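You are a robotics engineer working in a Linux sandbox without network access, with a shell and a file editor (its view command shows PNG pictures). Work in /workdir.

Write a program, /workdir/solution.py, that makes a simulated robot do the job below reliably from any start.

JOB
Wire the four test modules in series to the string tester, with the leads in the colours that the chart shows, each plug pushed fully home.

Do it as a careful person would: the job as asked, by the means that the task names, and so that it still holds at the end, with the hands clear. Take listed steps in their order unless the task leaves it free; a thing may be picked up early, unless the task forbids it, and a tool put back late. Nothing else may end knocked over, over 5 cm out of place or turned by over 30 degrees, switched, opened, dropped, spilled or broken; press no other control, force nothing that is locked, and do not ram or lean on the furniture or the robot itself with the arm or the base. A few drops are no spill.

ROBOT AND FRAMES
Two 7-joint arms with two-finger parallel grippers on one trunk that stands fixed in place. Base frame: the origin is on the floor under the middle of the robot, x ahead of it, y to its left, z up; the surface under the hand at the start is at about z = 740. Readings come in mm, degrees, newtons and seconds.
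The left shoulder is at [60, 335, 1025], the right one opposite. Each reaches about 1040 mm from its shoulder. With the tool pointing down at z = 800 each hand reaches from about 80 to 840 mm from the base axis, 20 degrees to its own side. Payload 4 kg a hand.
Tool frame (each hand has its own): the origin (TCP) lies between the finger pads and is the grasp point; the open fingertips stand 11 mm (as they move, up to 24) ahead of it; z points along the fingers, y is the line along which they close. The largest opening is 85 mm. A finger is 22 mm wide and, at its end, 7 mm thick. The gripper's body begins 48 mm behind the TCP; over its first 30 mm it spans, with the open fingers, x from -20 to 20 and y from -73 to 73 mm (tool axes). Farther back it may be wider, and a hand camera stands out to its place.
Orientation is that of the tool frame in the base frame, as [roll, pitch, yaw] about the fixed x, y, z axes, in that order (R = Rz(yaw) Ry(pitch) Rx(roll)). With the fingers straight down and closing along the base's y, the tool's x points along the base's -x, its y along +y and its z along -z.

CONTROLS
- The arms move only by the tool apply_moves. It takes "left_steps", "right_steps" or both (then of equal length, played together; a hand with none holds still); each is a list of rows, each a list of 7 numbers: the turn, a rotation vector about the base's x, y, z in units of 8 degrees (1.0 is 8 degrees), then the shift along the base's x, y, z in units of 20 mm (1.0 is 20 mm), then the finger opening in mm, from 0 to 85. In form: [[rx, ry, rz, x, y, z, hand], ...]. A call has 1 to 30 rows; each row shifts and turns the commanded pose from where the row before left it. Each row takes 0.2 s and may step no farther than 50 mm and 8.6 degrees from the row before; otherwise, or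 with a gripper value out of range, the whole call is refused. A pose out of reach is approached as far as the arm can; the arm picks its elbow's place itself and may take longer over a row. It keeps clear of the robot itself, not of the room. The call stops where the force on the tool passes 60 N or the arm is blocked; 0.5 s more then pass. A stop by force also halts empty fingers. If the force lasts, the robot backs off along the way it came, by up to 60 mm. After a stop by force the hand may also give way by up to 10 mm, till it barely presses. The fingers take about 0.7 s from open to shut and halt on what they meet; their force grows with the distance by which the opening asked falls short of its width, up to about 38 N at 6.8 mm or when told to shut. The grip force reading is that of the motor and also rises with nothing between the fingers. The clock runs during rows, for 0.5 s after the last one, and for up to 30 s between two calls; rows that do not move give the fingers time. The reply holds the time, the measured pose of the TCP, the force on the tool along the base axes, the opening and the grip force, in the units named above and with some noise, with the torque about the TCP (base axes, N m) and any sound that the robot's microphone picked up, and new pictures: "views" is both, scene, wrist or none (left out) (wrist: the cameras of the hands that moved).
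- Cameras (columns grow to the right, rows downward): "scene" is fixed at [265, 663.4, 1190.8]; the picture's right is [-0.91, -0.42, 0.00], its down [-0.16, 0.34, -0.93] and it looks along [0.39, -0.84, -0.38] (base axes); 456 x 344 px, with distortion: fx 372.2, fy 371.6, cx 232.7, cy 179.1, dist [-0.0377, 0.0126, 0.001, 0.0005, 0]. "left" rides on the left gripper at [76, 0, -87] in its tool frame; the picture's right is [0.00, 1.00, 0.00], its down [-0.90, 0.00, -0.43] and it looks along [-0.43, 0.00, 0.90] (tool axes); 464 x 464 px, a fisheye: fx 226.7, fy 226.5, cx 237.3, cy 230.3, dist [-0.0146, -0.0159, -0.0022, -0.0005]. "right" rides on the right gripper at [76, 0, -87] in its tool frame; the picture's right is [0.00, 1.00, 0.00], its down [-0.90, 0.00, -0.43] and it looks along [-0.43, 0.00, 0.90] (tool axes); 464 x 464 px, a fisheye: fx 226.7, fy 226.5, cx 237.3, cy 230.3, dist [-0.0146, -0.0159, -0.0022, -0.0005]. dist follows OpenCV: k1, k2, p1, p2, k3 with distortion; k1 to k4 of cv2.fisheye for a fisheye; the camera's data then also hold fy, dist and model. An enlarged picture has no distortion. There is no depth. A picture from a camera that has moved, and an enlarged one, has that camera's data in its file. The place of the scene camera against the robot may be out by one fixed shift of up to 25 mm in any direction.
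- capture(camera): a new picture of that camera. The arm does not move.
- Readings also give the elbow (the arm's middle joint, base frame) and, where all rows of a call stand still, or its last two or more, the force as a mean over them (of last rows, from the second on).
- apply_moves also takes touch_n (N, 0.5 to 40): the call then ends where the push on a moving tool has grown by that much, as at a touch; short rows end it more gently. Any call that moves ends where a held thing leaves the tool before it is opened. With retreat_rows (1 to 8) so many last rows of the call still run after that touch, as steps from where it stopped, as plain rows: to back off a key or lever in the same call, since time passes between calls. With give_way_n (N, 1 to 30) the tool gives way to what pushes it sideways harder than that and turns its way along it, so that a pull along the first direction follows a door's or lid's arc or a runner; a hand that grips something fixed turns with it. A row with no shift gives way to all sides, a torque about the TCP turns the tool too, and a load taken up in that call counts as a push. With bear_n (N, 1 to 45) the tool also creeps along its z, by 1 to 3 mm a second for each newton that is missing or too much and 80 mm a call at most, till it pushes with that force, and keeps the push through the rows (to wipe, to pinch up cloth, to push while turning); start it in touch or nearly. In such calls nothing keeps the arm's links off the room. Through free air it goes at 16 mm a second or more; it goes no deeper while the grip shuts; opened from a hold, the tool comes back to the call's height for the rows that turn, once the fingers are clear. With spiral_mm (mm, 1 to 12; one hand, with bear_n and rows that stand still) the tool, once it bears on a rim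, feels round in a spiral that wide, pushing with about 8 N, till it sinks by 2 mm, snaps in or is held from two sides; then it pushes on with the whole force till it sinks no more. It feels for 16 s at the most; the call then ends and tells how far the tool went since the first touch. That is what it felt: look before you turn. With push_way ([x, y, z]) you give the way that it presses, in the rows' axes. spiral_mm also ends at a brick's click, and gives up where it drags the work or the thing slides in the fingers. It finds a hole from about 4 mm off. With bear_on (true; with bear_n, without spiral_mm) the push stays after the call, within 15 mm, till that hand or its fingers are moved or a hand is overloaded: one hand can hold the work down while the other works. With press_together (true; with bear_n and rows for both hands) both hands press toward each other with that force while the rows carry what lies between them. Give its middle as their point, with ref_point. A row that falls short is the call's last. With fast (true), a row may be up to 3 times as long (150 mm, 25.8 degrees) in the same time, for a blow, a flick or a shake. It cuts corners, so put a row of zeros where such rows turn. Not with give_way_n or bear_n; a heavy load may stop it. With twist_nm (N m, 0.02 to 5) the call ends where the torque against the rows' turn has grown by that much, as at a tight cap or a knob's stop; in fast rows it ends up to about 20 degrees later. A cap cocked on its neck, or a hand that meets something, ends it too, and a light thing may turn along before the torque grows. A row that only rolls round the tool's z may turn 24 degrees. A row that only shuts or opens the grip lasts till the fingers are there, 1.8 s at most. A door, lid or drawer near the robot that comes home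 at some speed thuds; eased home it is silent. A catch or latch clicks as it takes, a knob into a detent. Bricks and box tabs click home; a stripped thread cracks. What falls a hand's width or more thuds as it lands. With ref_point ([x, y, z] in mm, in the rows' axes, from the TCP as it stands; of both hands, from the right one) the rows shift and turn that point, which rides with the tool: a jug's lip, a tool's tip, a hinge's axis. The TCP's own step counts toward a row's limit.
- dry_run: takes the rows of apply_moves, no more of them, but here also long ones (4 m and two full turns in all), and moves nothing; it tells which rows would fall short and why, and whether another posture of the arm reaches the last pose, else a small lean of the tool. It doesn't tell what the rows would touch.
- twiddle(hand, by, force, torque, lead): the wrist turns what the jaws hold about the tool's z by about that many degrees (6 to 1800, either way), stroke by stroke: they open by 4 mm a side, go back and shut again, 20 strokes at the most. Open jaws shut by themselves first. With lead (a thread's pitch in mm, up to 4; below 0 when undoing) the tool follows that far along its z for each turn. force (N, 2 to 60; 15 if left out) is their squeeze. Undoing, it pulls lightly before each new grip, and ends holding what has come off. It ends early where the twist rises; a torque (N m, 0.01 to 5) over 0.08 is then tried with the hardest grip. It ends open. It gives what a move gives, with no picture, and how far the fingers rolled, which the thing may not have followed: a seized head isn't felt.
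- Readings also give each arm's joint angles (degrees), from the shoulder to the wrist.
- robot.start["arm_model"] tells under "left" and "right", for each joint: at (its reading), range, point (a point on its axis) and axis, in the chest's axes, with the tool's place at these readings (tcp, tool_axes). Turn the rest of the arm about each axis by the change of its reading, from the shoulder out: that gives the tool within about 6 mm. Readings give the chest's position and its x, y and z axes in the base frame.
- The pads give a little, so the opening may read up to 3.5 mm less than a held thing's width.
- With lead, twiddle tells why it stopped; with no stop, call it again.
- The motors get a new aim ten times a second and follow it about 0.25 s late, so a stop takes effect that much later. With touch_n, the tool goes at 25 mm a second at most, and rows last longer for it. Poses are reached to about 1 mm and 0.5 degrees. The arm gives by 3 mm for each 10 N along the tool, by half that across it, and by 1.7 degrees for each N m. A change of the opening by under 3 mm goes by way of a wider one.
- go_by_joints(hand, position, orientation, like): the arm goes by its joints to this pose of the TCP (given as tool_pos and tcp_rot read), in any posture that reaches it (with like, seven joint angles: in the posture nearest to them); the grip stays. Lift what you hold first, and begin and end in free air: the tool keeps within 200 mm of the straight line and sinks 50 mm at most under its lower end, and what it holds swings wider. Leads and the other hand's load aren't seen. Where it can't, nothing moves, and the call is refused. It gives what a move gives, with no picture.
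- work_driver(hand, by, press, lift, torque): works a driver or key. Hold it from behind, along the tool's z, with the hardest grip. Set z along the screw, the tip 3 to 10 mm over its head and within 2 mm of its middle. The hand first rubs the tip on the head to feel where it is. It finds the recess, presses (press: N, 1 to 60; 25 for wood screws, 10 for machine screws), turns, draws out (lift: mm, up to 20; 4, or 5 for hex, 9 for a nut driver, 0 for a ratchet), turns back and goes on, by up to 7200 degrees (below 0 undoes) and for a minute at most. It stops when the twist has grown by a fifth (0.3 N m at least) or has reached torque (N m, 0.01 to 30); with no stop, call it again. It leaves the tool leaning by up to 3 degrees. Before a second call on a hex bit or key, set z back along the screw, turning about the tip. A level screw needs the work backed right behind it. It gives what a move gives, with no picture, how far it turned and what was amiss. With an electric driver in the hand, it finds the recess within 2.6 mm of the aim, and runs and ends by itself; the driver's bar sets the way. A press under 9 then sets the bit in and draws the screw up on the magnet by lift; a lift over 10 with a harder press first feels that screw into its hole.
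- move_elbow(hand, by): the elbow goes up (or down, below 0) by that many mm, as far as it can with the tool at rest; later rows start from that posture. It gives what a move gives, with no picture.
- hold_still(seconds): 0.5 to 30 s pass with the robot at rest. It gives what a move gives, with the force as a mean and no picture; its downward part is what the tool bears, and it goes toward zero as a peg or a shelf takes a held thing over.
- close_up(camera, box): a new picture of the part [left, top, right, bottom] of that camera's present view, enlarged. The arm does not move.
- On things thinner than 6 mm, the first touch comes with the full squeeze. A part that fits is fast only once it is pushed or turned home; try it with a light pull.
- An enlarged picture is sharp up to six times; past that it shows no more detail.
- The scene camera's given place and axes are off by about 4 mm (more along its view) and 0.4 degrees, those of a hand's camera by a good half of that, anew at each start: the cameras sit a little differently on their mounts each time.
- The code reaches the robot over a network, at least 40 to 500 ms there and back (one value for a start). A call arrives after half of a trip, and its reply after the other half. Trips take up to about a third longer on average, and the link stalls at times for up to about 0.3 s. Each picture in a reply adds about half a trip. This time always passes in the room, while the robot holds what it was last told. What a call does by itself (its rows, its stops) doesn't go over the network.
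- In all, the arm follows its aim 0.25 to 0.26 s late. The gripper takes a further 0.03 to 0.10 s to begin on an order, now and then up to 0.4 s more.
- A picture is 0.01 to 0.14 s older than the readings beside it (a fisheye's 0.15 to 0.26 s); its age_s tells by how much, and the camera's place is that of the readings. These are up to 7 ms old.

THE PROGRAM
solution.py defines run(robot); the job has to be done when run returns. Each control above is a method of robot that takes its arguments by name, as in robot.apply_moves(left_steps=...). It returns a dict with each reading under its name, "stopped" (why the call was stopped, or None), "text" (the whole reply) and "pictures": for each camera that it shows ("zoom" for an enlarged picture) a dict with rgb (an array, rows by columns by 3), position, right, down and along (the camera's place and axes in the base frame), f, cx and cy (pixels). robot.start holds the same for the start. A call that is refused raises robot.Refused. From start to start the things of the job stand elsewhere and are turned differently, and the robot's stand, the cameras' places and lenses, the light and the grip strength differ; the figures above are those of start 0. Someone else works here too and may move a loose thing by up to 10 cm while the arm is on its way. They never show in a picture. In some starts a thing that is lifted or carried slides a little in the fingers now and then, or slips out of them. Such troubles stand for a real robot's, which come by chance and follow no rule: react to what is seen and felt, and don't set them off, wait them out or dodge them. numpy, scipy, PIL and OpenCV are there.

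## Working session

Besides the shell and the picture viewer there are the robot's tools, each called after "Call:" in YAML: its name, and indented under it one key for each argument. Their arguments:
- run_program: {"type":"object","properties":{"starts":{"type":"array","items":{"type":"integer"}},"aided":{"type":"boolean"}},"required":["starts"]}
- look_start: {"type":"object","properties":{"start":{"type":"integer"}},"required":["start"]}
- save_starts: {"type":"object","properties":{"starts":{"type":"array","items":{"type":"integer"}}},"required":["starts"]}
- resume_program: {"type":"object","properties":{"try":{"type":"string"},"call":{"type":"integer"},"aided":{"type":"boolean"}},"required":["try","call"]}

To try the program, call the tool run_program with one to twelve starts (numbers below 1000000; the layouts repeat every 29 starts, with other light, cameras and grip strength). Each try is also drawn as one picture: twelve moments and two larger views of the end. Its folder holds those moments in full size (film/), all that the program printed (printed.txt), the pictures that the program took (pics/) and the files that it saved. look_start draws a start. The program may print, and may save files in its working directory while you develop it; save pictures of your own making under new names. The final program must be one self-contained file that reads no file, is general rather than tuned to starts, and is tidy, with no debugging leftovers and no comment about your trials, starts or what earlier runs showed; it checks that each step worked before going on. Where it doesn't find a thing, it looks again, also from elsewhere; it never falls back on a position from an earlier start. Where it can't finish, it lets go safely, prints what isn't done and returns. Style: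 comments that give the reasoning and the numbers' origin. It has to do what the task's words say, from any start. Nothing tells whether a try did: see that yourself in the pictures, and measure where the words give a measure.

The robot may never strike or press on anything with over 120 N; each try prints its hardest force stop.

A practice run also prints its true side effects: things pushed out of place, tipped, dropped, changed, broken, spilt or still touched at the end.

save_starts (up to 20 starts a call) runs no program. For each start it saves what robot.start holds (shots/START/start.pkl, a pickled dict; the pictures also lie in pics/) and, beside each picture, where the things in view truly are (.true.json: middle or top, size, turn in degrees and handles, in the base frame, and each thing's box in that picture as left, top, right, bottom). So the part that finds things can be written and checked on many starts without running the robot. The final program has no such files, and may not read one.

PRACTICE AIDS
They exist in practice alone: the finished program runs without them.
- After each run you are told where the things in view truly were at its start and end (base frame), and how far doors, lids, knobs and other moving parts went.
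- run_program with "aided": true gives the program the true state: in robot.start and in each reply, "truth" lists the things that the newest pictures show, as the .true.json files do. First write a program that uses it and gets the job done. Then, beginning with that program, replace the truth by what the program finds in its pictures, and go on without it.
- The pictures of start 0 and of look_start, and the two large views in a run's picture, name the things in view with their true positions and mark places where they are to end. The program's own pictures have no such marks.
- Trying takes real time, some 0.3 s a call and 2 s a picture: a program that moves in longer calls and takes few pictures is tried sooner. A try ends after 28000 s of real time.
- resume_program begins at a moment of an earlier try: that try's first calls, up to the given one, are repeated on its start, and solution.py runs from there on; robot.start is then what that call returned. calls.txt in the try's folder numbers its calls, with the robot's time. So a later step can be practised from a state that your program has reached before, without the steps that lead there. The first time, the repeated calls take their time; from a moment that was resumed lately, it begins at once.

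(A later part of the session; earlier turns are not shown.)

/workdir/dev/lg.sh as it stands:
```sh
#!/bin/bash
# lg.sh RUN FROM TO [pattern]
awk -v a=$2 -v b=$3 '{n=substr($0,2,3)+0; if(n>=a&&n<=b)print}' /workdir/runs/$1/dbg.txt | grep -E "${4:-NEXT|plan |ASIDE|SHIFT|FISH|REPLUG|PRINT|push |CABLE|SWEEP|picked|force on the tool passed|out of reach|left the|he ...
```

Call:
run_program:
  starts: [58,59,61,63,64,65,66,67,68,69,70,71]
  aided: true

```text
start 58: the program ran to its end; ended at 575 s after 294 calls; force stops 0; side effects: none; picture: runs/028_start58/film.png
truly, at the start (base frame, mm): black tester lead middle [512.0, -32.0, 743.0]; black banana plug middle [472.0, 101.0, 747.0], turned 63.0 degrees; black banana plug middle [512.0, 114.0, 747.0], turned 63.0 degrees; red tester lead middle [412.0, -195.0, 739.0]; red banana plug middle [472.0, -326.0, 747.0], turned -155.0 degrees; red banana plug middle [507.0, -303.0, 747.0], turned -155.0 degrees; blue link lead middle [556.0, 76.0, 743.0]; blue banana plug middle [560.0, 200.0, 747.0], turned 118.0 degrees; blue banana plug middle [596.0, 180.0, 747.0], turned 15.0 degrees; blue link lead middle [598.0, -185.0, 743.0]; blue banana plug middle [575.0, -65.0, 747.0], turned 142.0 degrees; blue banana plug middle [617.0, -64.0, 747.0], turned 135.0 degrees; blue link lead middle [643.0, -289.0, 757.0]; blue banana plug middle [584.0, -387.0, 747.0], turned 128.0 degrees; blue banana plug middle [620.0, -409.0, 747.0], turned 129.0 degrees
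truly, at the end (base frame, mm): black tester lead middle [676.0, 65.0, 795.0]; black banana plug middle [698.0, 215.0, 790.0], turned 0.0 degrees; black banana plug middle [698.0, -30.0, 790.0], turned 0.0 degrees; red tester lead middle [680.0, -176.0, 802.0]; red banana plug middle [698.0, -325.0, 790.0], turned -179.0 degrees; red banana plug middle [698.0, -80.0, 790.0], turned 180.0 degrees; blue link lead middle [684.0, 158.0, 809.0]; blue banana plug middle [698.0, 265.0, 790.0], turned 24.0 degrees; blue banana plug middle [698.0, 125.0, 790.0], turned 0.0 degrees; blue link lead middle [691.0, -77.0, 811.0]; blue banana plug middle [698.0, 75.0, 790.0], turned 1.0 degrees; blue banana plug middle [698.0, -185.0, 790.0], turned 0.0 degrees; blue link lead middle [688.0, -267.0, 800.0]; blue banana plug middle [698.0, -375.0, 790.0], turned 178.0 degrees; blue banana plug middle [698.0, -235.0, 790.0], turned -180.0 degrees; corner cap middle [517.0, -600.0, 747.0], turned 4.0 degrees
real 598

start 59: the program ran to its end; ended at 569 s after 269 calls; force stops 0; side effects: none; picture: runs/028_start59/film.png
truly, at the start (base frame, mm): black tester lead middle [579.0, 202.0, 743.0]; black banana plug middle [540.0, 323.0, 747.0], turned 167.0 degrees; black banana plug middle [575.0, 347.0, 747.0], turned 80.0 degrees; red tester lead middle [549.0, -162.0, 743.0]; red banana plug middle [507.0, -301.0, 747.0], turned 127.0 degrees; red banana plug middle [548.0, -307.0, 747.0], turned 36.0 degrees; blue link lead middle [666.0, 122.0, 743.0]; blue banana plug middle [604.0, 226.0, 747.0], turned 171.0 degrees; blue banana plug middle [642.0, 243.0, 747.0], turned 157.0 degrees; blue link lead middle [619.0, -94.0, 743.0]; blue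 banana plug middle [628.0, 28.0, 747.0], turned 149.0 degrees; blue banana plug middle [669.0, 18.0, 747.0], turned 146.0 degrees; blue link lead middle [617.0, -212.0, 744.0]; blue banana plug middle [589.0, -331.0, 747.0], turned 164.0 degrees; blue banana plug middle [631.0, -333.0, 747.0], turned 161.0 degrees; corner cap middle [567.0, -550.0, 747.0], turned 4.0 degrees
truly, at the end (base frame, mm): black tester lead middle [734.0, 127.0, 801.0]; black banana plug middle [748.0, 265.0, 790.0], turned 0.0 degrees; black banana plug middle [748.0, 20.0, 790.0], turned 0.0 degrees; red tester lead middle [739.0, -120.0, 810.0]; red banana plug middle [748.0, -275.0, 790.0], turned 179.0 degrees; red banana plug middle [748.0, -30.0, 790.0], turned 179.0 degrees; blue link lead middle [737.0, 209.0, 801.0]; blue banana plug middle [748.0, 315.0, 790.0], turned 56.0 degrees; blue banana plug middle [748.0, 175.0, 789.0], turned 1.0 degrees; blue link lead middle [745.0, -32.0, 809.0]; blue banana plug middle [748.0, 125.0, 790.0], turned 1.0 degrees; blue banana plug middle [748.0, -135.0, 790.0], turned -1.0 degrees; blue link lead middle [740.0, -202.0, 814.0]; blue banana plug middle [748.0, -324.0, 790.0], turned 178.0 degrees; blue banana plug middle [748.0, -185.0, 790.0], turned -179.0 degrees; corner cap middle [567.0, -550.0, 747.0], turned 4.0 degrees
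real 577

start 61: the program ran to its end; ended at 772 s after 321 calls; force stops 0; side effects: none; picture: runs/028_start61/film.png
truly, at the start (base frame, mm): black tester lead middle [517.0, 50.0, 743.0]; black banana plug middle [489.0, 192.0, 747.0], turned 44.0 degrees; black banana plug middle [531.0, 194.0, 747.0], turned 138.0 degrees; red tester lead middle [505.0, -113.0, 743.0]; red banana plug middle [494.0, -231.0, 747.0], turned -13.0 degrees; red banana plug middle [530.0, -252.0, 747.0], turned 22.0 degrees; blue link lead middle [631.0, 92.0, 743.0]; blue banana plug middle [577.0, 200.0, 747.0], turned 162.0 degrees; blue banana plug middle [617.0, 215.0, 747.0], turned 156.0 degrees; blue link lead middle [613.0, -191.0, 743.0]; blue banana plug middle [596.0, -70.0, 747.0], turned 141.0 degrees; blue banana plug middle [638.0, -71.0, 747.0], turned 73.0 degrees; blue link lead middle [482.0, -261.0, 747.0]; blue banana plug middle [495.0, -381.0, 747.0], turned 146.0 degrees; blue banana plug middle [535.0, -369.0, 747.0], turned 166.0 degrees
truly, at the end (base frame, mm): black tester lead middle [681.0, 67.0, 802.0]; black banana plug middle [698.0, 215.0, 790.0], turned -1.0 degrees; black banana plug middle [698.0, -30.0, 790.0], turned 0.0 degrees; red tester lead middle [687.0, -181.0, 809.0]; red banana plug middle [698.0, -325.0, 790.0], turned -138.0 degrees; red banana plug middle [698.0, -80.0, 789.0], turned 179.0 degrees; blue link lead middle [684.0, 161.0, 797.0]; blue banana plug middle [698.0, 265.0, 790.0], turned 66.0 degrees; blue banana plug middle [698.0, 125.0, 790.0], turned 2.0 degrees; blue link lead middle [687.0, -75.0, 811.0]; blue banana plug middle [698.0, -185.0, 790.0], turned 0.0 degrees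; blue banana plug middle [698.0, 75.0, 790.0], turned -157.0 degrees; blue link lead middle [715.0, -311.0, 822.0]; blue banana plug middle [698.0, -375.0, 790.0], turned 25.0 degrees; blue banana plug middle [698.0, -235.0, 790.0], turned 87.0 degrees; corner cap middle [517.0, -600.0, 747.0], turned 4.0 degrees
aside
replug
fish
Trying again: the plug does not sit well in the fingers
real 762

start 63: the program ran to its end; ended at 531 s after 270 calls; force stops 0; side effects: none; picture: runs/028_start63/film.png
truly, at the start (base frame, mm): black tester lead middle [502.0, 183.0, 743.0]; black banana plug middle [449.0, 317.0, 747.0], turned 53.0 degrees; black banana plug middle [490.0, 327.0, 747.0], turned 151.0 degrees; red tester lead middle [519.0, -118.0, 744.0]; red banana plug middle [494.0, -253.0, 747.0], turned 104.0 degrees; red banana plug middle [535.0, -265.0, 747.0], turned 136.0 degrees; blue link lead middle [589.0, 165.0, 743.0]; blue banana plug middle [544.0, 279.0, 747.0], turned 155.0 degrees; blue banana plug middle [585.0, 288.0, 747.0], turned 87.0 degrees; blue link lead middle [557.0, -123.0, 743.0]; blue banana plug middle [559.0, -1.0, 747.0], turned 132.0 degrees; blue banana plug middle [600.0, -9.0, 747.0], turned 98.0 degrees; blue link lead middle [633.0, -127.0, 743.0]; blue banana plug middle [590.0, -239.0, 747.0], turned 125.0 degrees; blue banana plug middle [630.0, -250.0, 747.0], turned 122.0 degrees
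truly, at the end (base frame, mm): black tester lead middle [681.0, 114.0, 801.0]; black banana plug middle [698.0, 265.0, 790.0], turned -1.0 degrees; black banana plug middle [698.0, 20.0, 790.0], turned -1.0 degrees; red tester lead middle [681.0, -128.0, 805.0]; red banana plug middle [698.0, -275.0, 790.0], turned -179.0 degrees; red banana plug middle [698.0, -30.0, 790.0], turned -178.0 degrees; blue link lead middle [684.0, 211.0, 798.0]; blue banana plug middle [698.0, 315.0, 790.0], turned 65.0 degrees; blue banana plug middle [698.0, 175.0, 790.0], turned 1.0 degrees; blue link lead middle [691.0, -20.0, 815.0]; blue banana plug middle [698.0, 125.0, 790.0], turned 87.0 degrees; blue banana plug middle [698.0, -135.0, 790.0], turned -1.0 degrees; blue link lead middle [690.0, -221.0, 805.0]; blue banana plug middle [698.0, -325.0, 790.0], turned 92.0 degrees; blue banana plug middle [698.0, -185.0, 790.0], turned 178.0 degrees; corner cap middle [517.0, -550.0, 747.0], turned 4.0 degrees
real 526

start 64: the program ran to its end; ended at 698 s after 344 calls; force stops 0; side effects: none; picture: runs/028_start64/film.png
truly, at the start (base frame, mm): black tester lead middle [545.0, -5.0, 743.0]; black banana plug middle [543.0, 139.0, 747.0], turned 32.0 degrees; black banana plug middle [585.0, 133.0, 747.0], turned 130.0 degrees; red tester lead middle [552.0, -314.0, 743.0]; red banana plug middle [513.0, -448.0, 747.0], turned 113.0 degrees; red banana plug middle [554.0, -461.0, 747.0], turned 111.0 degrees; blue link lead middle [678.0, 81.0, 743.0]; blue banana plug middle [635.0, 194.0, 747.0], turned 162.0 degrees; blue banana plug middle [676.0, 204.0, 747.0], turned 60.0 degrees; blue link lead middle [670.0, -177.0, 765.0];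 blue banana plug middle [641.0, -89.0, 747.0], turned -164.0 degrees; blue banana plug middle [679.0, -72.0, 747.0], turned -170.0 degrees; blue link lead middle [619.0, -216.0, 744.0]; blue banana plug middle [590.0, -334.0, 747.0], turned 155.0 degrees; blue banana plug middle [632.0, -338.0, 747.0], turned 146.0 degrees; folded teal t-shirt middle [491.0, 578.0, 769.0], turned -89.0 degrees
truly, at the end (base frame, mm): black tester lead middle [725.0, 16.0, 800.0]; black banana plug middle [748.0, 165.0, 790.0], turned -1.0 degrees; black banana plug middle [748.0, -80.0, 790.0], turned 0.0 degrees; red tester lead middle [740.0, -224.0, 806.0]; red banana plug middle [748.0, -130.0, 790.0], turned 179.0 degrees; red banana plug middle [748.0, -375.0, 790.0], turned -174.0 degrees; blue link lead middle [735.0, 109.0, 799.0]; blue banana plug middle [748.0, 215.0, 790.0], turned 25.0 degrees; blue banana plug middle [748.0, 75.0, 790.0], turned -1.0 degrees; blue link lead middle [725.0, -118.0, 808.0]; blue banana plug middle [748.0, 25.0, 790.0], turned 17.0 degrees; blue banana plug middle [748.0, -235.0, 790.0], turned 1.0 degrees; blue link lead middle [750.0, -310.0, 821.0]; blue banana plug middle [748.0, -425.0, 790.0], turned 90.0 degrees; blue banana plug middle [748.0, -285.0, 790.0], turned 157.0 degrees; corner cap middle [567.0, -650.0, 747.0], turned 4.0 degrees
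Trying again: the plug does not sit well in the fingers
real 713

start 65: the program ran to its end; ended at 738 s after 355 calls; force stops 0; side effects: none; picture: runs/028_start65/film.png
truly, at the start (base frame, mm): black tester lead middle [454.0, 41.0, 733.0]; black banana plug middle [503.0, 175.0, 748.0], turned -28.0 degrees; black banana plug middle [540.0, 155.0, 748.0], turned -28.0 degrees; red tester lead middle [471.0, -152.0, 741.0]; red banana plug middle [501.0, -294.0, 747.0], turned -169.0 degrees; red banana plug middle [540.0, -279.0, 747.0], turned -169.0 degrees; blue link lead middle [684.0, 178.0, 743.0]; blue banana plug middle [634.0, 285.0, 747.0], turned 165.0 degrees; blue banana plug middle [672.0, 302.0, 747.0], turned 152.0 degrees; blue link lead middle [656.0, -184.0, 743.0]; blue banana plug middle [589.0, -81.0, 747.0], turned 165.0 degrees; blue banana plug middle [628.0, -65.0, 747.0], turned 157.0 degrees; blue link lead middle [673.0, -275.0, 744.0]; blue banana plug middle [612.0, -376.0, 747.0], turned 101.0 degrees; blue banana plug middle [649.0, -395.0, 747.0], turned 14.0 degrees
truly, at the end (base frame, mm): black tester lead middle [729.0, 68.0, 800.0]; black banana plug middle [748.0, 215.0, 790.0], turned 1.0 degrees; black banana plug middle [748.0, -30.0, 790.0], turned 25.0 degrees; red tester lead middle [730.0, -176.0, 803.0]; red banana plug middle [748.0, -325.0, 790.0], turned -180.0 degrees; red banana plug middle [748.0, -80.0, 790.0], turned -180.0 degrees; blue link lead middle [734.0, 163.0, 802.0]; blue banana plug middle [748.0, 265.0, 790.0], turned 71.0 degrees; blue banana plug middle [748.0, 125.0, 790.0], turned 1.0 degrees; blue link lead middle [739.0, -76.0, 815.0]; blue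 banana plug middle [748.0, -184.0, 790.0], turned -2.0 degrees; blue banana plug middle [748.0, 75.0, 790.0], turned -94.0 degrees; blue link lead middle [741.0, -254.0, 808.0]; blue banana plug middle [748.0, -375.0, 790.0], turned 179.0 degrees; blue banana plug middle [748.0, -235.0, 790.0], turned -178.0 degrees; corner cap middle [567.0, -600.0, 747.0], turned 4.0 degrees
Trying again: the plug does not go home
real 809

start 66: the program ran to its end; ended at 711 s after 347 calls; force stops 0; side effects: none; picture: runs/028_start66/film.png
truly, at the start (base frame, mm): black tester lead middle [550.0, 217.0, 744.0]; black banana plug middle [474.0, 338.0, 747.0], turned -161.0 degrees; black banana plug middle [511.0, 356.0, 747.0], turned -165.0 degrees; red tester lead middle [553.0, 18.0, 744.0]; red banana plug middle [487.0, -110.0, 747.0], turned 153.0 degrees; red banana plug middle [526.0, -124.0, 747.0], turned 160.0 degrees; blue link lead middle [589.0, 275.0, 745.0]; blue banana plug middle [577.0, 388.0, 747.0], turned 130.0 degrees; blue banana plug middle [617.0, 377.0, 747.0], turned 7.0 degrees; blue link lead middle [620.0, 71.0, 745.0]; blue banana plug middle [561.0, 174.0, 748.0], turned -69.0 degrees; blue banana plug middle [600.0, 193.0, 747.0], turned 164.0 degrees; blue link lead middle [434.0, -158.0, 743.0]; blue banana plug middle [492.0, -265.0, 747.0], turned -164.0 degrees; blue banana plug middle [525.0, -239.0, 747.0], turned -162.0 degrees
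truly, at the end (base frame, mm): black tester lead middle [691.0, 194.0, 815.0]; black banana plug middle [698.0, 120.0, 790.0], turned -19.0 degrees; black banana plug middle [698.0, 365.0, 790.0], turned -14.0 degrees; red tester lead middle [670.0, -25.0, 796.0]; red banana plug middle [698.0, -175.0, 790.0], turned 178.0 degrees; red banana plug middle [698.0, 70.0, 790.0], turned 178.0 degrees; blue link lead middle [682.0, 362.0, 802.0]; blue banana plug middle [698.0, 415.0, 790.0], turned 157.0 degrees; blue banana plug middle [698.0, 275.0, 790.0], turned -1.0 degrees; blue link lead middle [708.0, 95.0, 825.0]; blue banana plug middle [698.0, 225.0, 790.0], turned 1.0 degrees; blue banana plug middle [698.0, -35.0, 790.0], turned 0.0 degrees; blue link lead middle [684.0, -124.0, 805.0]; blue banana plug middle [698.0, -225.0, 790.0], turned 89.0 degrees; blue banana plug middle [698.0, -85.0, 790.0], turned 180.0 degrees; corner cap middle [517.0, -450.0, 747.0], turned 4.0 degrees
aside
aside
replug
fish
real 786

start 67: the program ran to its end; ended at 546 s after 269 calls; force stops 0; side effects: none; picture: runs/028_start67/film.png
truly, at the start (base frame, mm): black tester lead middle [473.0, 140.0, 743.0]; black banana plug middle [539.0, 268.0, 747.0], turned -22.0 degrees; black banana plug middle [572.0, 245.0, 747.0], turned -25.0 degrees; red tester lead middle [503.0, -20.0, 743.0]; red banana plug middle [554.0, -155.0, 747.0], turned -176.0 degrees; red banana plug middle [591.0, -135.0, 747.0], turned -177.0 degrees; blue link lead middle [528.0, 247.0, 744.0]; blue banana plug middle [566.0, 362.0, 747.0], turned 134.0 degrees; blue banana plug middle [603.0, 344.0, 747.0], turned 135.0 degrees; blue link lead middle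 [652.0, -39.0, 743.0]; blue banana plug middle [592.0, 64.0, 747.0], turned 55.0 degrees; blue banana plug middle [633.0, 58.0, 747.0], turned 25.0 degrees; blue link lead middle [658.0, -180.0, 743.0]; blue banana plug middle [636.0, -294.0, 747.0], turned 170.0 degrees; blue banana plug middle [672.0, -272.0, 747.0], turned -170.0 degrees
truly, at the end (base frame, mm): black tester lead middle [733.0, 179.0, 800.0]; black banana plug middle [748.0, 315.0, 790.0], turned 1.0 degrees; black banana plug middle [748.0, 70.0, 790.0], turned 0.0 degrees; red tester lead middle [732.0, -69.0, 798.0]; red banana plug middle [748.0, -224.0, 790.0], turned -179.0 degrees; red banana plug middle [748.0, 20.0, 790.0], turned 180.0 degrees; blue link lead middle [735.0, 254.0, 810.0]; blue banana plug middle [748.0, 365.0, 790.0], turned 3.0 degrees; blue banana plug middle [748.0, 225.0, 789.0], turned 1.0 degrees; blue link lead middle [753.0, 42.0, 829.0]; blue banana plug middle [748.0, 175.0, 790.0], turned 1.0 degrees; blue banana plug middle [748.0, -85.0, 790.0], turned 1.0 degrees; blue link lead middle [738.0, -199.0, 810.0]; blue banana plug middle [748.0, -275.0, 790.0], turned 180.0 degrees; blue banana plug middle [748.0, -135.0, 790.0], turned -180.0 degrees; corner cap middle [567.0, -500.0, 747.0], turned 4.0 degrees
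real 555

start 68: the program ran to its end; ended at 1127 s after 537 calls; force stops 1, the hardest at 60 N; side effects: none; picture: runs/028_start68/film.png
truly, at the start (base frame, mm): black tester lead middle [492.0, 124.0, 744.0]; black banana plug middle [501.0, 271.0, 747.0], turned -3.0 degrees; black banana plug middle [543.0, 255.0, 747.0], turned 1.0 degrees; red tester lead middle [552.0, 24.0, 746.0]; red banana plug middle [553.0, -119.0, 747.0], turned -61.0 degrees; red banana plug middle [606.0, -107.0, 747.0], turned 20.0 degrees; blue link lead middle [634.0, 303.0, 743.0]; blue banana plug middle [580.0, 413.0, 747.0], turned 159.0 degrees; blue banana plug middle [620.0, 425.0, 747.0], turned 91.0 degrees; blue link lead middle [620.0, -32.0, 748.0]; blue banana plug middle [634.0, 90.0, 747.0], turned 142.0 degrees; blue banana plug middle [674.0, 77.0, 747.0], turned 143.0 degrees; blue link lead middle [656.0, -133.0, 743.0]; blue banana plug middle [587.0, -230.0, 747.0], turned 114.0 degrees; blue banana plug middle [621.0, -252.0, 747.0], turned 27.0 degrees; orange cable clip middle [448.0, -478.0, 756.0], turned -90.0 degrees
truly, at the end (base frame, mm): black tester lead middle [717.0, 203.0, 794.0]; black banana plug middle [748.0, 365.0, 790.0], turned 2.0 degrees; black banana plug middle [748.0, 120.0, 790.0], turned -19.0 degrees; red tester lead middle [562.0, 358.0, 743.0]; red banana plug middle [521.0, 280.0, 747.0], turned -36.0 degrees; blue link lead middle [736.0, 312.0, 801.0]; blue banana plug middle [748.0, 415.0, 790.0], turned 87.0 degrees; blue banana plug middle [748.0, 275.0, 790.0], turned 0.0 degrees; blue link lead middle [745.0, 74.0, 817.0]; blue banana plug middle [748.0, 225.0, 790.0],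 turned 109.0 degrees; blue banana plug middle [748.0, -35.0, 793.0], turned -34.0 degrees; blue link lead middle [730.0, -125.0, 799.0]; blue banana plug middle [748.0, -225.0, 790.0], turned 158.0 degrees; blue banana plug middle [748.0, -85.0, 790.0], turned -177.0 degrees; folded teal t-shirt middle [492.0, 778.0, 769.0], turned -89.0 degrees; folded teal t-shirt middle [499.0, 781.0, 749.0], turned -91.0 degrees
Trying again: the left hand was stopped: stopped in row 11 (left hand): the force on the tool passed its limit at 60 N (the readings are from after the stop); the commanded pose is now the measured one
Trying again: the plug is no longer where it was seen
Trying again: the fingers came down on something
aside
replug
fish
Trying again: the plug is no longer where it was seen
Trying again: the plug is no longer where it was seen
Trying again: the plug is no longer where it was seen
Trying again: the plug is no longer where it was seen
Trying again: the plug is no longer where it was seen
Trying again: the plug is no longer where it was seen
Trying again: the plug is no longer where it was seen
Trying again: the plug is no longer where it was seen
Trying again: the left hand was stopped: stopped in row 9 (left hand): the force on the tool changed by as much as was asked; the commanded pose now lies on the row's line, as far along as the tool got
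Trying again: the left hand was stopped: stopped in row 10 (left hand): the force on the tool changed by as much as was asked; the commanded pose now lies on the row's line, as far along as the tool got
Trying again: the plug is no longer where it was seen
aside
Trying again: the left hand was stopped: stopped in row 14 (left hand): the force on the tool changed by as much as was asked; the commanded pose now lies on the row's line, as far along as the tool got
Trying again: the left hand was stopped: stopped in row 25 (left hand): the force on the tool changed by as much as was asked; the commanded pose now lies on the row's line, as far along as the tool got
Trying again: the left hand was stopped: stopped in row 18 (left hand): the force on the tool changed by as much as was asked; the commanded pose now lies on the row's line, as far along as the tool got
Stopped, as trying again did not help.  Not done: red plug in tester +, red plug in module 4 +
real 1434

start 69: the program ran to its end; ended at 598 s after 287 calls; force stops 0; side effects: none; picture: runs/028_start69/film.png
truly, at the start (base frame, mm): black tester lead middle [554.0, 89.0, 743.0]; black banana plug middle [522.0, 231.0, 747.0], turned 21.0 degrees; black banana plug middle [562.0, 232.0, 747.0], turned 16.0 degrees; red tester lead middle [545.0, -138.0, 743.0]; red banana plug middle [553.0, -282.0, 747.0], turned 146.0 degrees; red banana plug middle [594.0, -274.0, 747.0], turned 100.0 degrees; blue link lead middle [602.0, 144.0, 744.0]; blue banana plug middle [624.0, 266.0, 747.0], turned 153.0 degrees; blue banana plug middle [661.0, 249.0, 747.0], turned 143.0 degrees; blue link lead middle [666.0, -101.0, 743.0]; blue banana plug middle [625.0, 14.0, 747.0],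 turned 153.0 degrees; blue banana plug middle [666.0, 21.0, 747.0], turned 85.0 degrees; blue link lead middle [610.0, -251.0, 744.0]; blue banana plug middle [563.0, -362.0, 747.0], turned 117.0 degrees; blue banana plug middle [604.0, -372.0, 747.0], turned 116.0 degrees; corner cap middle [567.0, -550.0, 747.0], turned 4.0 degrees
truly, at the end (base frame, mm): black tester lead middle [739.0, 143.0, 805.0]; black banana plug middle [748.0, 265.0, 790.0], turned 0.0 degrees; black banana plug middle [748.0, 20.0, 790.0], turned 1.0 degrees; red tester lead middle [739.0, -120.0, 801.0]; red banana plug middle [748.0, -30.0, 790.0], turned 179.0 degrees; red banana plug middle [748.0, -275.0, 790.0], turned 0.0 degrees; blue link lead middle [743.0, 210.0, 805.0]; blue banana plug middle [748.0, 315.0, 790.0], turned 85.0 degrees; blue banana plug middle [748.0, 175.0, 790.0], turned 1.0 degrees; blue link lead middle [745.0, -23.0, 814.0]; blue banana plug middle [748.0, 125.0, 790.0], turned 24.0 degrees; blue banana plug middle [748.0, -135.0, 790.0], turned -1.0 degrees; blue link lead middle [749.0, -219.0, 822.0]; blue banana plug middle [748.0, -325.0, 790.0], turned -178.0 degrees; blue banana plug middle [748.0, -185.0, 790.0], turned 178.0 degrees; corner cap middle [567.0, -550.0, 747.0], turned 4.0 degrees
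real 622

start 70: the program ran to its end; ended at 892 s after 398 calls; force stops 0; side effects: none; picture: runs/028_start70/film.png
truly, at the start (base frame, mm): black tester lead middle [558.0, 146.0, 743.0]; black banana plug middle [488.0, 272.0, 747.0], turned 61.0 degrees; black banana plug middle [528.0, 287.0, 747.0], turned 71.0 degrees; red tester lead middle [522.0, -140.0, 743.0]; red banana plug middle [449.0, -268.0, 747.0], turned -117.0 degrees; red banana plug middle [501.0, -280.0, 747.0], turned 73.0 degrees; blue link lead middle [583.0, 95.0, 743.0]; blue banana plug middle [545.0, 209.0, 747.0], turned 43.0 degrees; blue banana plug middle [587.0, 214.0, 747.0], turned 32.0 degrees; blue link lead middle [595.0, -116.0, 743.0]; blue banana plug middle [588.0, 6.0, 747.0], turned 128.0 degrees; blue banana plug middle [629.0, 1.0, 747.0], turned 125.0 degrees; blue link lead middle [502.0, -242.0, 744.0]; blue banana plug middle [489.0, -362.0, 747.0], turned 171.0 degrees; blue banana plug middle [531.0, -361.0, 747.0], turned 173.0 degrees
truly, at the end (base frame, mm): black tester lead middle [690.0, 63.0, 809.0]; black banana plug middle [698.0, 215.0, 790.0], turned 3.0 degrees; black banana plug middle [698.0, -30.0, 790.0], turned 1.0 degrees; red tester lead middle [676.0, -190.0, 793.0]; red banana plug middle [698.0, -325.0, 790.0], turned -3.0 degrees; red banana plug middle [698.0, -80.0, 790.0], turned -179.0 degrees; blue link lead middle [702.0, 157.0, 818.0]; blue banana plug middle [698.0, 265.0, 790.0], turned 87.0 degrees; blue banana plug middle [698.0, 125.0, 790.0], turned -2.0 degrees; blue link lead middle [683.0, -66.0, 805.0]; blue banana plug middle [698.0, -185.0, 790.0], turned -1.0 degrees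; blue banana plug middle [698.0, 75.0, 790.0], turned -179.0 degrees; blue link lead middle [680.0, -286.0, 810.0]; blue banana plug middle [698.0, -375.0, 790.0], turned -90.0 degrees; blue banana plug middle [698.0, -235.0, 790.0], turned 0.0 degrees; corner cap middle [517.0, -600.0, 747.0], turned 4.0 degrees
Trying again: the fingers came down on something
aside
aside
aside
replug
real 841

start 71: the program ran to its end; ended at 977 s after 442 calls; force stops 0; side effects: none; picture: runs/028_start71/film.png
truly, at the start (base frame, mm): black tester lead middle [536.0, 215.0, 745.0]; black banana plug middle [471.0, 349.0, 747.0], turned -170.0 degrees; black banana plug middle [525.0, 355.0, 747.0], turned -111.0 degrees; red tester lead middle [469.0, -54.0, 743.0]; red banana plug middle [501.0, -195.0, 747.0], turned 161.0 degrees; red banana plug middle [540.0, -180.0, 747.0], turned 61.0 degrees; blue link lead middle [557.0, 262.0, 744.0]; blue banana plug middle [574.0, 383.0, 747.0], turned 156.0 degrees; blue banana plug middle [615.0, 369.0, 747.0], turned 145.0 degrees; blue link lead middle [573.0, -67.0, 743.0]; blue banana plug middle [544.0, 51.0, 747.0], turned 147.0 degrees; blue banana plug middle [586.0, 54.0, 747.0], turned 82.0 degrees; blue link lead middle [650.0, -163.0, 761.0]; blue banana plug middle [588.0, -258.0, 747.0], turned 137.0 degrees; blue banana plug middle [624.0, -280.0, 747.0], turned 125.0 degrees
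truly, at the end (base frame, mm): black tester lead middle [740.0, 193.0, 833.0]; black banana plug middle [698.0, 70.0, 790.0], turned 2.0 degrees; black banana plug middle [698.0, 315.0, 790.0], turned 0.0 degrees; red tester lead middle [680.0, -73.0, 802.0]; red banana plug middle [698.0, -225.0, 790.0], turned 180.0 degrees; red banana plug middle [698.0, 20.0, 790.0], turned 179.0 degrees; blue link lead middle [712.0, 247.0, 812.0]; blue banana plug middle [698.0, 365.0, 790.0], turned 1.0 degrees; blue banana plug middle [698.0, 225.0, 790.0], turned 0.0 degrees; blue link lead middle [690.0, 25.0, 819.0]; blue banana plug middle [698.0, -85.0, 790.0], turned -1.0 degrees; blue banana plug middle [698.0, 175.0, 790.0], turned -58.0 degrees; blue link lead middle [687.0, -167.0, 803.0]; blue banana plug middle [698.0, -275.0, 790.0], turned 179.0 degrees; blue banana plug middle [698.0, -135.0, 790.0], turned 179.0 degrees; corner cap middle [517.0, -500.0, 747.0], turned 4.0 degrees
Trying again: the plug does not go home
Trying again: the plug does not sit well in the fingers
real 1106
```

```bash
cd /workdir; W=190 dev/lg.sh 028_start68 0 600 | head -120
```

```text
[  4]    joints right [-12.  22. -40. 101.  21.  56. -36.] -> [-10.  21. -37. 101.  19.  56. -34.]
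[ 28] NEXT blue[ 621.5 -252.4  747.7] b-112 p0 s0.89 err[ 0.5 -0.4  0.7] module 3 + clutter 0.05 swept 0.0
[ 29]   plan module 3 + right 66 0 [ 626. -240.  768.  428.   24.] repose
[ 31]    joints right [ -7.  44. -63.  80.  43.  77. -57.] -> [ -6.  42. -60.  80.  40.  75. -55.]
[ 36]   picked w 14.2 err [-0.37  0.57 -0.91] (66, 5.3)
[ 43]   push True off [ 0.69 -0.47 -3.35] F [0.6, -0.5, 0.6] w 14.2 SNAP [790.0]
[ 49] NEXT blue[ 596.2 -213.   747.7] b-119 p0 s0.90 err[ 0.2 -0.  -0.3] module 4 - clutter 0.00 swept 0.0
[ 50]   plan module 4 - right 66 0 [ 602. -202.  768.  422.   24.] repose
[ 52]    joints right [ 31.  29.  10.  82.  -3.  65. -22.] -> [ 30.  29.   9.  81.  -3.  65. -22.]
[ 57]   picked w 15.7 err [ 0.85 -0.2   0.16] (66, 5.3)
[ 64]   push True off [ 0.46  0.15 -2.02] F [1.0, 0.5, 1.2] w 15.7 SNAP [790.0]
[ 70] NEXT blue[620.5 426.2 747.7] b105 p0 s0.91 err[0.5 1.2 0.7] module 2 - clutter 0.05 swept 0.0
[ 71]   plan module 2 - left 66 0 [623. 412. 771. 286.  24.] 
[ 77]   picked w 13.9 err [0.33 0.45 0.33] (66, 2.5)
[ 84]   push True off [ 1.25  0.1  -0.65] F [-0.4, -0.2, 1.6] w 13.9 SNAP [790.0]
[ 90] NEXT blue[588.7 387.5 747.7] b128 p0 s0.90 err[-0.3  1.5  0.7] module 1 + clutter 0.00 swept 0.0
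[ 91]   plan module 1 + left 66 0 [596. 376. 771. 308.  24.] 
[ 97]   picked w 13.6 err [ 1.35 -0.9   0.34] (66, 2.5)
[104]   push True off [ 1.12  0.38 -0.87] F [0.1, 0.2, 1.9] w 13.6 SNAP [790.0]
[110] NEXT black[543.5 257.  747.7] b83 p0 s0.78 err[0.5 2.  0.7] tester - clutter 0.00 swept 1.6
[111]   plan tester - left 66 -20 [541. 243. 768. 263.  24.] 
[118]   picked w 14.0 err [0.73 0.81 1.46] (66, 5.3)
[125]   push True off [ 0.04 -0.23 -0.61] F [0.7, 0.2, 0.9] w 14.0 SNAP [790.0]
[132] NEXT black[499.4 271.5 747.7] b114 p0 s0.85 err[1.4 0.5 0.7] module 1 - clutter 0.00 swept 1.7
[133]   plan module 1 - left 66 0 [503. 259. 771. 293.  24.] 
[139]   picked w 14.3 err [-0.69 -0.29  0.22] (66, 2.5)
[146]   push True off [ 0.27 -0.43 -0.06] F [0.9, -0.2, 0.8] w 14.3 SNAP [790.0]
[152] NEXT blue[674.8  81.5 747.7] b69 p0 s0.90 err[0.8 4.5 0.7] module 3 - clutter 0.05 swept 1.5
[153]   plan module 3 - right 66 0 [668.  66. 771. 249.  24.] repose
[156]    joints right [ -7.  44. -63.  80.  43.  77. -57.] -> [ -6.  42. -59.  80.  40.  75. -55.]
[161]   picked w 14.0 err [-1.15  0.37  0.73] (66, 2.5)
[168]   push True off [ 0.05  0.09 -0.65] F [0.7, 0.0, 1.2] w 14.0 SNAP [790.0]
[176] NEXT blue[653.3  73.6 747.7] b111 p0 s0.88 err[0.3 0.6 0.7] module 2 + clutter 0.40 swept 0.0
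[176]   plan module 2 + left 78 0 [657.  65. 770. 291.  12.] 
[177]   CABLE module 2 + [-0.34 -0.94]
[183]   picked w 14.3 err [ 0.99 -0.76  3.  ] (78, 2.5)
[185]    >> apply_moves stopped in row 11 (left hand): the force on the tool passed its limit at 60 N (the readings are from after the stop)
[189] PRINT Trying again: the left hand was stopped: stopped in row 11 (left hand): the force on the tool passed its limit at 60 N (the readings are from after the stop)
[195] NEXT blue[681.5 178.7 747.7] b104 p0 s0.92 err[ 3.5 -3.3 -9.3] module 2 + clutter 0.55 swept 0.6
[196]   plan module 2 + NONE blue[681.2 177.9 747.7] b105 p-0 s0.88 err[ 3.2 -4.1 -9.3]
[201] PRINT Trying again: the plug is no longer where it was seen
[208] NEXT blue[684.2 180.6 747.7] b101 p0 s0.97 err[ 1.2 -0.4 -7.3] module 2 + clutter 0.51 swept 0.5
[209]   plan module 2 + left 78 0 [685. 171. 771. 281.  12.] 
[217] PRINT Trying again: the fingers came down on something
[225] NEXT blue[698.8 175.3 747.7] b92 p0 s0.96 err[ 0.8 -1.7 -4.3] module 2 + clutter 0.77 swept 0.9
[226]   plan module 2 + NONE blue[698.2 175.9 748.3] b91 p-0 s0.92 err[ 0.2 -1.1 -3.7]
[231]   ASIDE blue[697.4 177.4 751.1] b86 p-18 s0.92 err[ 0.4 -0.6 -1.9] -> None
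[236]    >> apply_moves heard: pop
[244]   push True off [-0.73  0.03  1.25] F [-0.2, 0.4, 2.3] w 14.2 SNAP [792.0]
[248]   REPLUG module 3 -
[248]   FISH blue[ 528.  -275.3  747.7] b0 p0 s0.00 err[-90.  -28.3   0.7]
[256] NEXT blue[ 618.9 -246.1  747.7] b-121 p0 s0.89 err[0.9 0.9 0.7] module 2 + clutter 0.00 swept 0.0
[257]   plan module 2 + right 66 20 [ 625. -236.  768.  419.   24.] 
[258]   CABLE module 2 + [-0.48 -0.88]
[264]   picked w 13.9 err [-1.27 -0.41 -0.97] (66, 5.3)
[270]   SWEEP [-0.5 -0.9]
[278]   push True off [-0.3  -0.02 -1.25] F [1.5, -0.4, 0.6] w 13.9 SNAP [790.0]
[287] NEXT red[755.2  78.  763.3] b33 p-49 s0.86 err[ 215.2 -228.   -40.7] tester + clutter 0.21 swept 0.0
[287]   plan tester + NONE red[755.2  78.  763.3] b33 p-49 s0.86 err[ 215.2 -228.   -40.7]
[288]   plan module 4 + NONE red[755.2  78.  763.3] b33 p-49 s0.86 err[ 212.2 -220.   -40.7]
[293] PRINT Trying again: the plug is no longer where it was seen
[301] NEXT red[ 756.1 -175.   763.8] b18 p-52 s0.74 err[ 260.1 -512.   -50.2] tester + clutter 0.11 swept 0.0
[301]   plan tester + NONE red[ 756.1 -175.   763.8] b18 p-52 s0.74 err[ 260.1 -512.   -50.2]
[301]   plan module 4 + NONE red[ 756.1 -175.   763.8] b18 p-52 s0.74 err[ 260.1 -512.   -50.2]
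[301]   plan tester + left 54 0 [502. 342. 793. 206. -49.] 
[305] PRINT Trying again: the plug is no longer where it was seen
[314] NEXT red[750.3  70.7 773.3] b23 p-60 s0.80 err[ 173.3 -176.3  -60.7] tester + clutter 0.03 swept 0.0
[314]   plan tester + NONE red[750.3  70.7 773.3] b23 p-60 s0.80 err[ 173.3 -176.3  -60.7]
[314]   plan module 4 + NONE red[750.3  70.7 773.3] b23 p-60 s0.80 err[ 173.3 -176.3  -60.7]
[319] PRINT Trying again: the plug is no longer where it was seen
[324] NEXT red[526.  307.4 747.7] b-6 p0 s0.69 err[-14.   -3.6 -56.3] tester + clutter 0.00 swept 0.0
[330] PRINT Trying again: the plug is no longer where it was seen
[339] NEXT red[ 750.4 -174.4  773.3] b12 p-58 s0.81 err[ 255.4 -520.4  -40.7] tester + clutter 0.05 swept 0.0
[339]   plan tester + NONE red[ 750.4 -174.4  773.3] b12 p-58 s0.81 err[ 255.4 -520.4  -40.7]
[339]   plan module 4 + NONE red[ 750.4 -174.4  773.3] b12 p-58 s0.81 err[ 255.4 -520.4  -40.7]
[339]   plan tester + left 54 0 [500. 354. 791. 201. -41.] 
[343] PRINT Trying again: the plug is no longer where it was seen
[351] NEXT red[547.2 267.7 747.7] b-19 p0 s0.71 err[-19.8  -2.3 -76.3] tester + clutter 0.14 swept 0.0
[357] PRINT Trying again: the plug is no longer where it was seen
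[365] NEXT red[542.4 315.8 808.6] b-174 p-71 s0.54 err[-3.6 17.8  1.6] tester + clutter 1.03 swept 0.0
[365]   plan tester + left 54 0 [529. 315. 830. 366. -35.] 
[369] PRINT Trying again: the plug is no longer where it was seen
[380] NEXT red[ 755.7 -174.5  764.1] b17 p-54 s0.78 err[ 258.7 -519.5  -50.9] tester + clutter 0.12 swept 0.0
[380]   plan tester + NONE red[ 755.7 -174.5  764.1] b17 p-54 s0.78 err[ 258.7 -519.5  -50.9]
[380]   plan module 4 + NONE red[ 755.7 -174.5  764.1] b17 p-54 s0.78 err[ 258.7 -519.5  -50.9]
[385] PRINT Trying again: the plug is no longer where it was seen
[390] NEXT red[660.4 253.8 747.7] b-125 p0 s0.91 err[1.4 1.8 0.7] tester + clutter 0.00 swept 0.0
[391]   plan tester + left 78 0 [664. 260. 767. 416.  12.] repose
[394]    joints left [ -27.   43.  -70.   79. -136.  -81.  138.] -> [ -27.   44.  -71.   79. -136.  -82.  138.]
[399]   picked w 14.0 err [-0.07 -0.47  1.28] (78, 5.3)
[408] PRINT Trying again: the left hand was stopped: stopped in row 9 (left hand): the force on the tool changed by as much as was asked
[414] NEXT red[667.2 247.9 747.7] b-115 p0 s0.98 err[ 0.2 -0.1  0.7] tester + clutter 0.00 swept 0.0
[415]   plan tester + left 78 0 [670. 256. 767. 424.  12.] 
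[422]   picked w 14.2 err [-1.4   0.59 -1.3 ] (78, 5.3)
[431] PRINT Trying again: the left hand was stopped: stopped in row 10 (left hand): the force on the tool changed by as much as was asked
[438] NEXT red[ 750.7 -174.1  772.3] b13 p-58 s0.78 err[  83.7 -416.1   20.3] tester + clutter 0.20 swept 0.0
[438]   plan tester + NONE red[ 750.7 -174.1  772.3] b13 p-58 s0.78 err[  83.7 -416.1   20.3]
[438]   plan module 4 + NONE red[ 750.7 -174.1  772.3] b13 p-58 s0.78 err[  83.7 -416.1   20.3]
[443] PRINT Trying again: the plug is no longer where it was seen
[448] NEXT red[668.3 243.2 747.7] b-114 p0 s0.98 err[ 1.3  1.2 -4.3] tester + clutter 0.00 swept 0.0
[462]   SHIFT [672. 253. 774. 427. -40.] [598. 287. 769. 450. -29.]
[462]   ASIDE red[667.1 242.4 750.5] b-113 p-11 s0.90 err[ 68.1 -29.6   2.5] -> red[597.8 271.1 747.7] b0 p0 s0.00 err[-1.2 -0.9 -0.3]
[466] NEXT red[599.5 274.2 747.7] b-78 p0 s0.99 err[ 0.5  2.2 -0.3] tester + clutter 0.05 swept 0.0
[467]   plan tester + left 66 0 [597. 285. 771. 458.  24.] 
[474]   picked w 15.8 err [-2.19  0.49  0.06] (66, 2.5)
[483] PRINT Trying again: the left hand was stopped: stopped in row 14 (left hand): the force on the tool changed by as much as was asked
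[490] NEXT red[560.6 302.4 747.7] b16 p0 s0.96 err[-0.4  1.4 -0.3] tester + clutter 0.00 swept 0.0
[491]   plan tester + left 66 0 [548. 298. 768. 555.  24.] 
[498]   picked w 15.6 err [ 0.69 -2.2  -0.81] (66, 2.5)
[507] PRINT Trying again: the left hand was stopped: stopped in row 25 (left hand): the force on the tool changed by as much as was asked
[514] NEXT red[541.1 288.5 747.7] b34 p0 s0.95 err[ 0.1  0.5 -0.3] tester + clutter 0.00 swept 0.0
[515]   plan tester + left 66 0 [530. 281. 768. 213.  24.] repose
[518]    joints left [-22.  37. -57.  79.  34.  76. -35.] -> [-21.  36. -53.  80.  31.  74. -33.]
[523]   picked w 15.5 err [-0.03 -0.39  0.83] (66, 5.3)
[532] PRINT Trying again: the left hand was stopped: stopped in row 18 (left hand): the force on the tool changed by as much as was asked
[534] PRINT Stopped, as trying again did not help.  Not done: red plug in tester +, red plug in module 4 +
```

View /workdir/runs/028_start68/film.png

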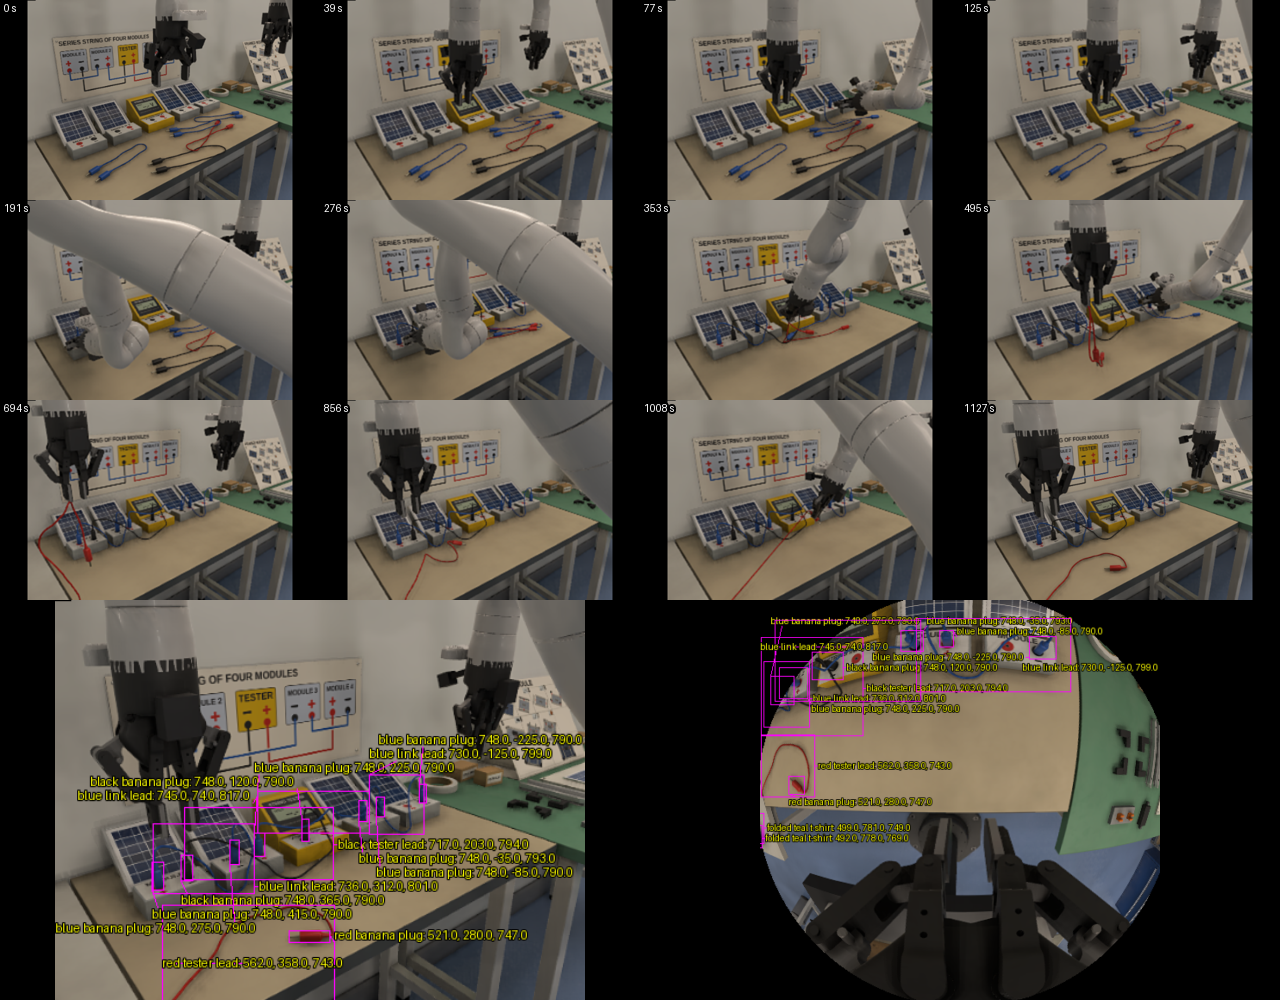

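```bash
cd /workdir; W=200 dev/lg.sh 028_start68 168 262 . | grep -v "measure" | head -60; ls runs/028_start68/p*.png | tr '\n' ' ' | sed 's#runs/028_start68/##g' | cut -c1-2000; cat dev/t21.py
```

```text
[168]    >> apply_moves the right tool went since the first touch: [-0.9, 0.6, -16.8] | heard: snap | stopped in row 3 (right hand): it sank and bears again, or is held from two sides
[168]    bear from [748.72 -36.46 779.93]
[168]   push True off [ 0.05  0.09 -0.65] F [0.7, 0.0, 1.2] w 14.0 SNAP [790.0]
[171]   proud module 3 - -0.9153368607506991 [[748.0, -35.0, 790.0]]
[176] survey blue[653.3  73.6 747.7] b111 p0 s0.88 err[0.3 0.6 0.7]; red[583.1 -48.3 747.7] b-122 p0 s0.99 err[1.1 1.7 0.7]; red[623.5 -73.5 747.7] b-87 p0 s0.93 err[0.5 2.5 0.7]
[176] NEXT blue[653.3  73.6 747.7] b111 p0 s0.88 err[0.3 0.6 0.7] module 2 + clutter 0.40 swept 0.0
[176]   plan module 2 + left 78 0 [657.  65. 770. 291.  12.] 
[177]   CABLE module 2 + [-0.34 -0.94]
[183]   picked w 14.3 err [ 0.99 -0.76  3.  ] (78, 2.5)
[185]    >> apply_moves stopped in row 11 (left hand): the force on the tool passed its limit at 60 N (the readings are from after the stop)
[189]   proud module 2 + None []
[189] PRINT Trying again: the left hand was stopped: stopped in row 11 (left hand): the force on the tool passed its limit at 60 N (the readings are from after the stop)
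[195] survey blue[681.5 178.7 747.7] b104 p0 s0.92 err[ 3.5 -3.3 -9.3]; red[482.1 343.1 747.7] b-15 p0 s0.81 err[-10.9   1.1 -64.3]; red[666.3 173.4 747.7] b-46 p0 s0.80 err[-3.7  4.4 -3.3]
[195] NEXT blue[681.5 178.7 747.7] b104 p0 s0.92 err[ 3.5 -3.3 -9.3] module 2 + clutter 0.55 swept 0.6
[196]   plan module 2 + NONE blue[681.2 177.9 747.7] b105 p-0 s0.88 err[ 3.2 -4.1 -9.3]
[201] PRINT Trying again: the plug is no longer where it was seen
[208] survey blue[684.2 180.6 747.7] b101 p0 s0.97 err[ 1.2 -0.4 -7.3]; red[749.4  71.3 773.1] b26 p-59 s0.84 err[ 71.4 -93.7  25.1]; red[552.2 262.5 747.7] b-3 p0 s0.70 err[-28.8  11.5 -85.3]
[208] NEXT blue[684.2 180.6 747.7] b101 p0 s0.97 err[ 1.2 -0.4 -7.3] module 2 + clutter 0.51 swept 0.5
[209]   plan module 2 + left 78 0 [685. 171. 771. 281.  12.] 
[217] PRINT Trying again: the fingers came down on something
[225] survey blue[698.8 175.3 747.7] b92 p0 s0.96 err[ 0.8 -1.7 -4.3]; red[682.4 160.7 747.7] b-60 p0 s0.92 err[-2.6 -0.3  0.7]; red[755.3  78.3 763.4] b33 p-48 s0.85 err[ 70.3 -82.7  16.4]
[225] NEXT blue[698.8 175.3 747.7] b92 p0 s0.96 err[ 0.8 -1.7 -4.3] module 2 + clutter 0.77 swept 0.9
[226]   plan module 2 + NONE blue[698.2 175.9 748.3] b91 p-0 s0.92 err[ 0.2 -1.1 -3.7]
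[231]   ASIDE blue[697.4 177.4 751.1] b86 p-18 s0.92 err[ 0.4 -0.6 -1.9] -> None
[236]    >> apply_moves heard: pop
[240]   held [ 2.01  0.3  -0.24] [ 0.    0.28 -0.04] blue[641.1 -35.3 831.7] b-179 p-55 s0.72 err[-0.9 -0.3 -0.3]
[244]    >> apply_moves the right tool went since the first touch: [-1.3, -0.5, -12.9] | heard: snap | stopped in row 3 (right hand): it sank and bears again, or is held from two sides
[244]    bear from [748.16 -34.67 779.97]
[244]   push True off [-0.73  0.03  1.25] F [-0.2, 0.4, 2.3] w 14.2 SNAP [792.0]
[247]   proud module 3 - 1.7930209104455344 [[748.0, -35.0, 793.0]]
[248]   REPLUG module 3 -
[248]   FISH blue[ 528.  -275.3  747.7] b0 p0 s0.00 err[-90.  -28.3   0.7]
[256] survey blue[ 618.9 -246.1  747.7] b-121 p0 s0.89 err[0.9 0.9 0.7]; red[595.2 274.3 747.7] b-36 p0 s0.93 err[1.2 0.3 0.7]; red[ 756.8 -174.5  764. ] b19 p-53 s0.77 err[ 162.8 -448.5   17. ]
[256] NEXT blue[ 618.9 -246.1  747.7] b-121 p0 s0.89 err[0.9 0.9 0.7] module 2 + clutter 0.00 swept 0.0
[257]   plan module 2 + right 66 20 [ 625. -236.  768.  419.   24.] 
[258]   CABLE module 2 + [-0.48 -0.88]
p002.png p006.png p008.png p010.png p012.png p014.png p017.png p019.png p021.png p023.png p027.png p028.png p029.png p030.png p033.png p039.png p046.png p048.png p049.png p050.png p051.png p054.png p060.png p067.png p069.png p070.png p071.png p072.png p074.png p080.png p087.png p089.png p090.png p091.png p092.png p094.png p100.png p107.png p109.png p110.png p111.png p112.png p115.png p121.png p128.png p131.png p132.png p133.png p134.png p136.png p142.png p149.png p151.png p152.png p153.png p154.png p158.png p164.png p171.png p174.png p175.png p176.png p177.png p180.png p189.png p194.png p195.png p196.png p199.png p200.png p204.png p205.png p206.png p207.png p208.png p209.png p210.png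 p213.png p215.png p221.png p222.png p223.png p224.png p225.png p226.png p229.png p230.png p240.png p247.png p251.png p252.png p253.png p254.png p255.png p256.png p257.png p258.png p261.png p267.png p273.png p274.png p281.png p284.png p285.png p286.png p287.png p288.png p291.png p292.png p296.png p297.png p298.png p299.png p300.png p301.png p302.png p305.png p310.png p311.png p312.png p313.png p314.png p317.png p318.png p321.png p322.png p323.png p324.png p325.png p328.png p329.png p333.png p334.png p335.png p336.png p337.png p338.png p339.png p340.png p343.png p348.png p349.png p350.png p351.png p352.png p355.png p356.png p359.png p360.png p361.png p362.png p363.png p364.png p365.png p366.png p369.png p374.png p375.png p376.png p377.png p378.png p379.png p380.png p381.png p383.png p384.png p388.png p389.png p390.png p391.png p392.png p396.png p408.png p412.png p413.png p414.png p415.png p416.png p419.png p431.png p436.png p437.png p438.png p439.png p441.png p442.png p446.png p447.png p448.png p449.png p452.png p453.png p464.png p465.png p466.png p467.png p468.png p471.png p483.png p488.png p489.png p490.png p491.png p492.png p495.png p507.png p512.png p513.png p514.png p515.png p516.png p520.png p532.png p535.png p536.png p537.png 
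from lib import *
import sys
# args: cols scale run:n,n run:n,...   (nearest picture at or before n)
ims=[];lab=[]
for a in sys.argv[3:]:
    run,ns=a.split(':')
    have=sorted(int(f[-7:-4]) for f in glob.glob(f'/workdir/runs/{run}/p[0-9][0-9][0-9].png'))
    for n in ns.split(','):
        n=max(h for h in have if h<=int(n))
        i=cv2.imread(f'/workdir/runs/{run}/p{n:03d}.png'); sc=float(sys.argv[2])
        ims.append(cv2.resize(i,None,fx=sc,fy=sc,interpolation=cv2.INTER_AREA if sc<1 else cv2.INTER_CUBIC)); lab.append(f'{run[4:]}:{n}')
sheet(ims,int(sys.argv[1]),labels=lab)
```

```bash
cd /workdir/dev; python3 t21.py 4 0.75 028_start68:174,175,176,180,189,194,195,199
```

```text
(no output)
```

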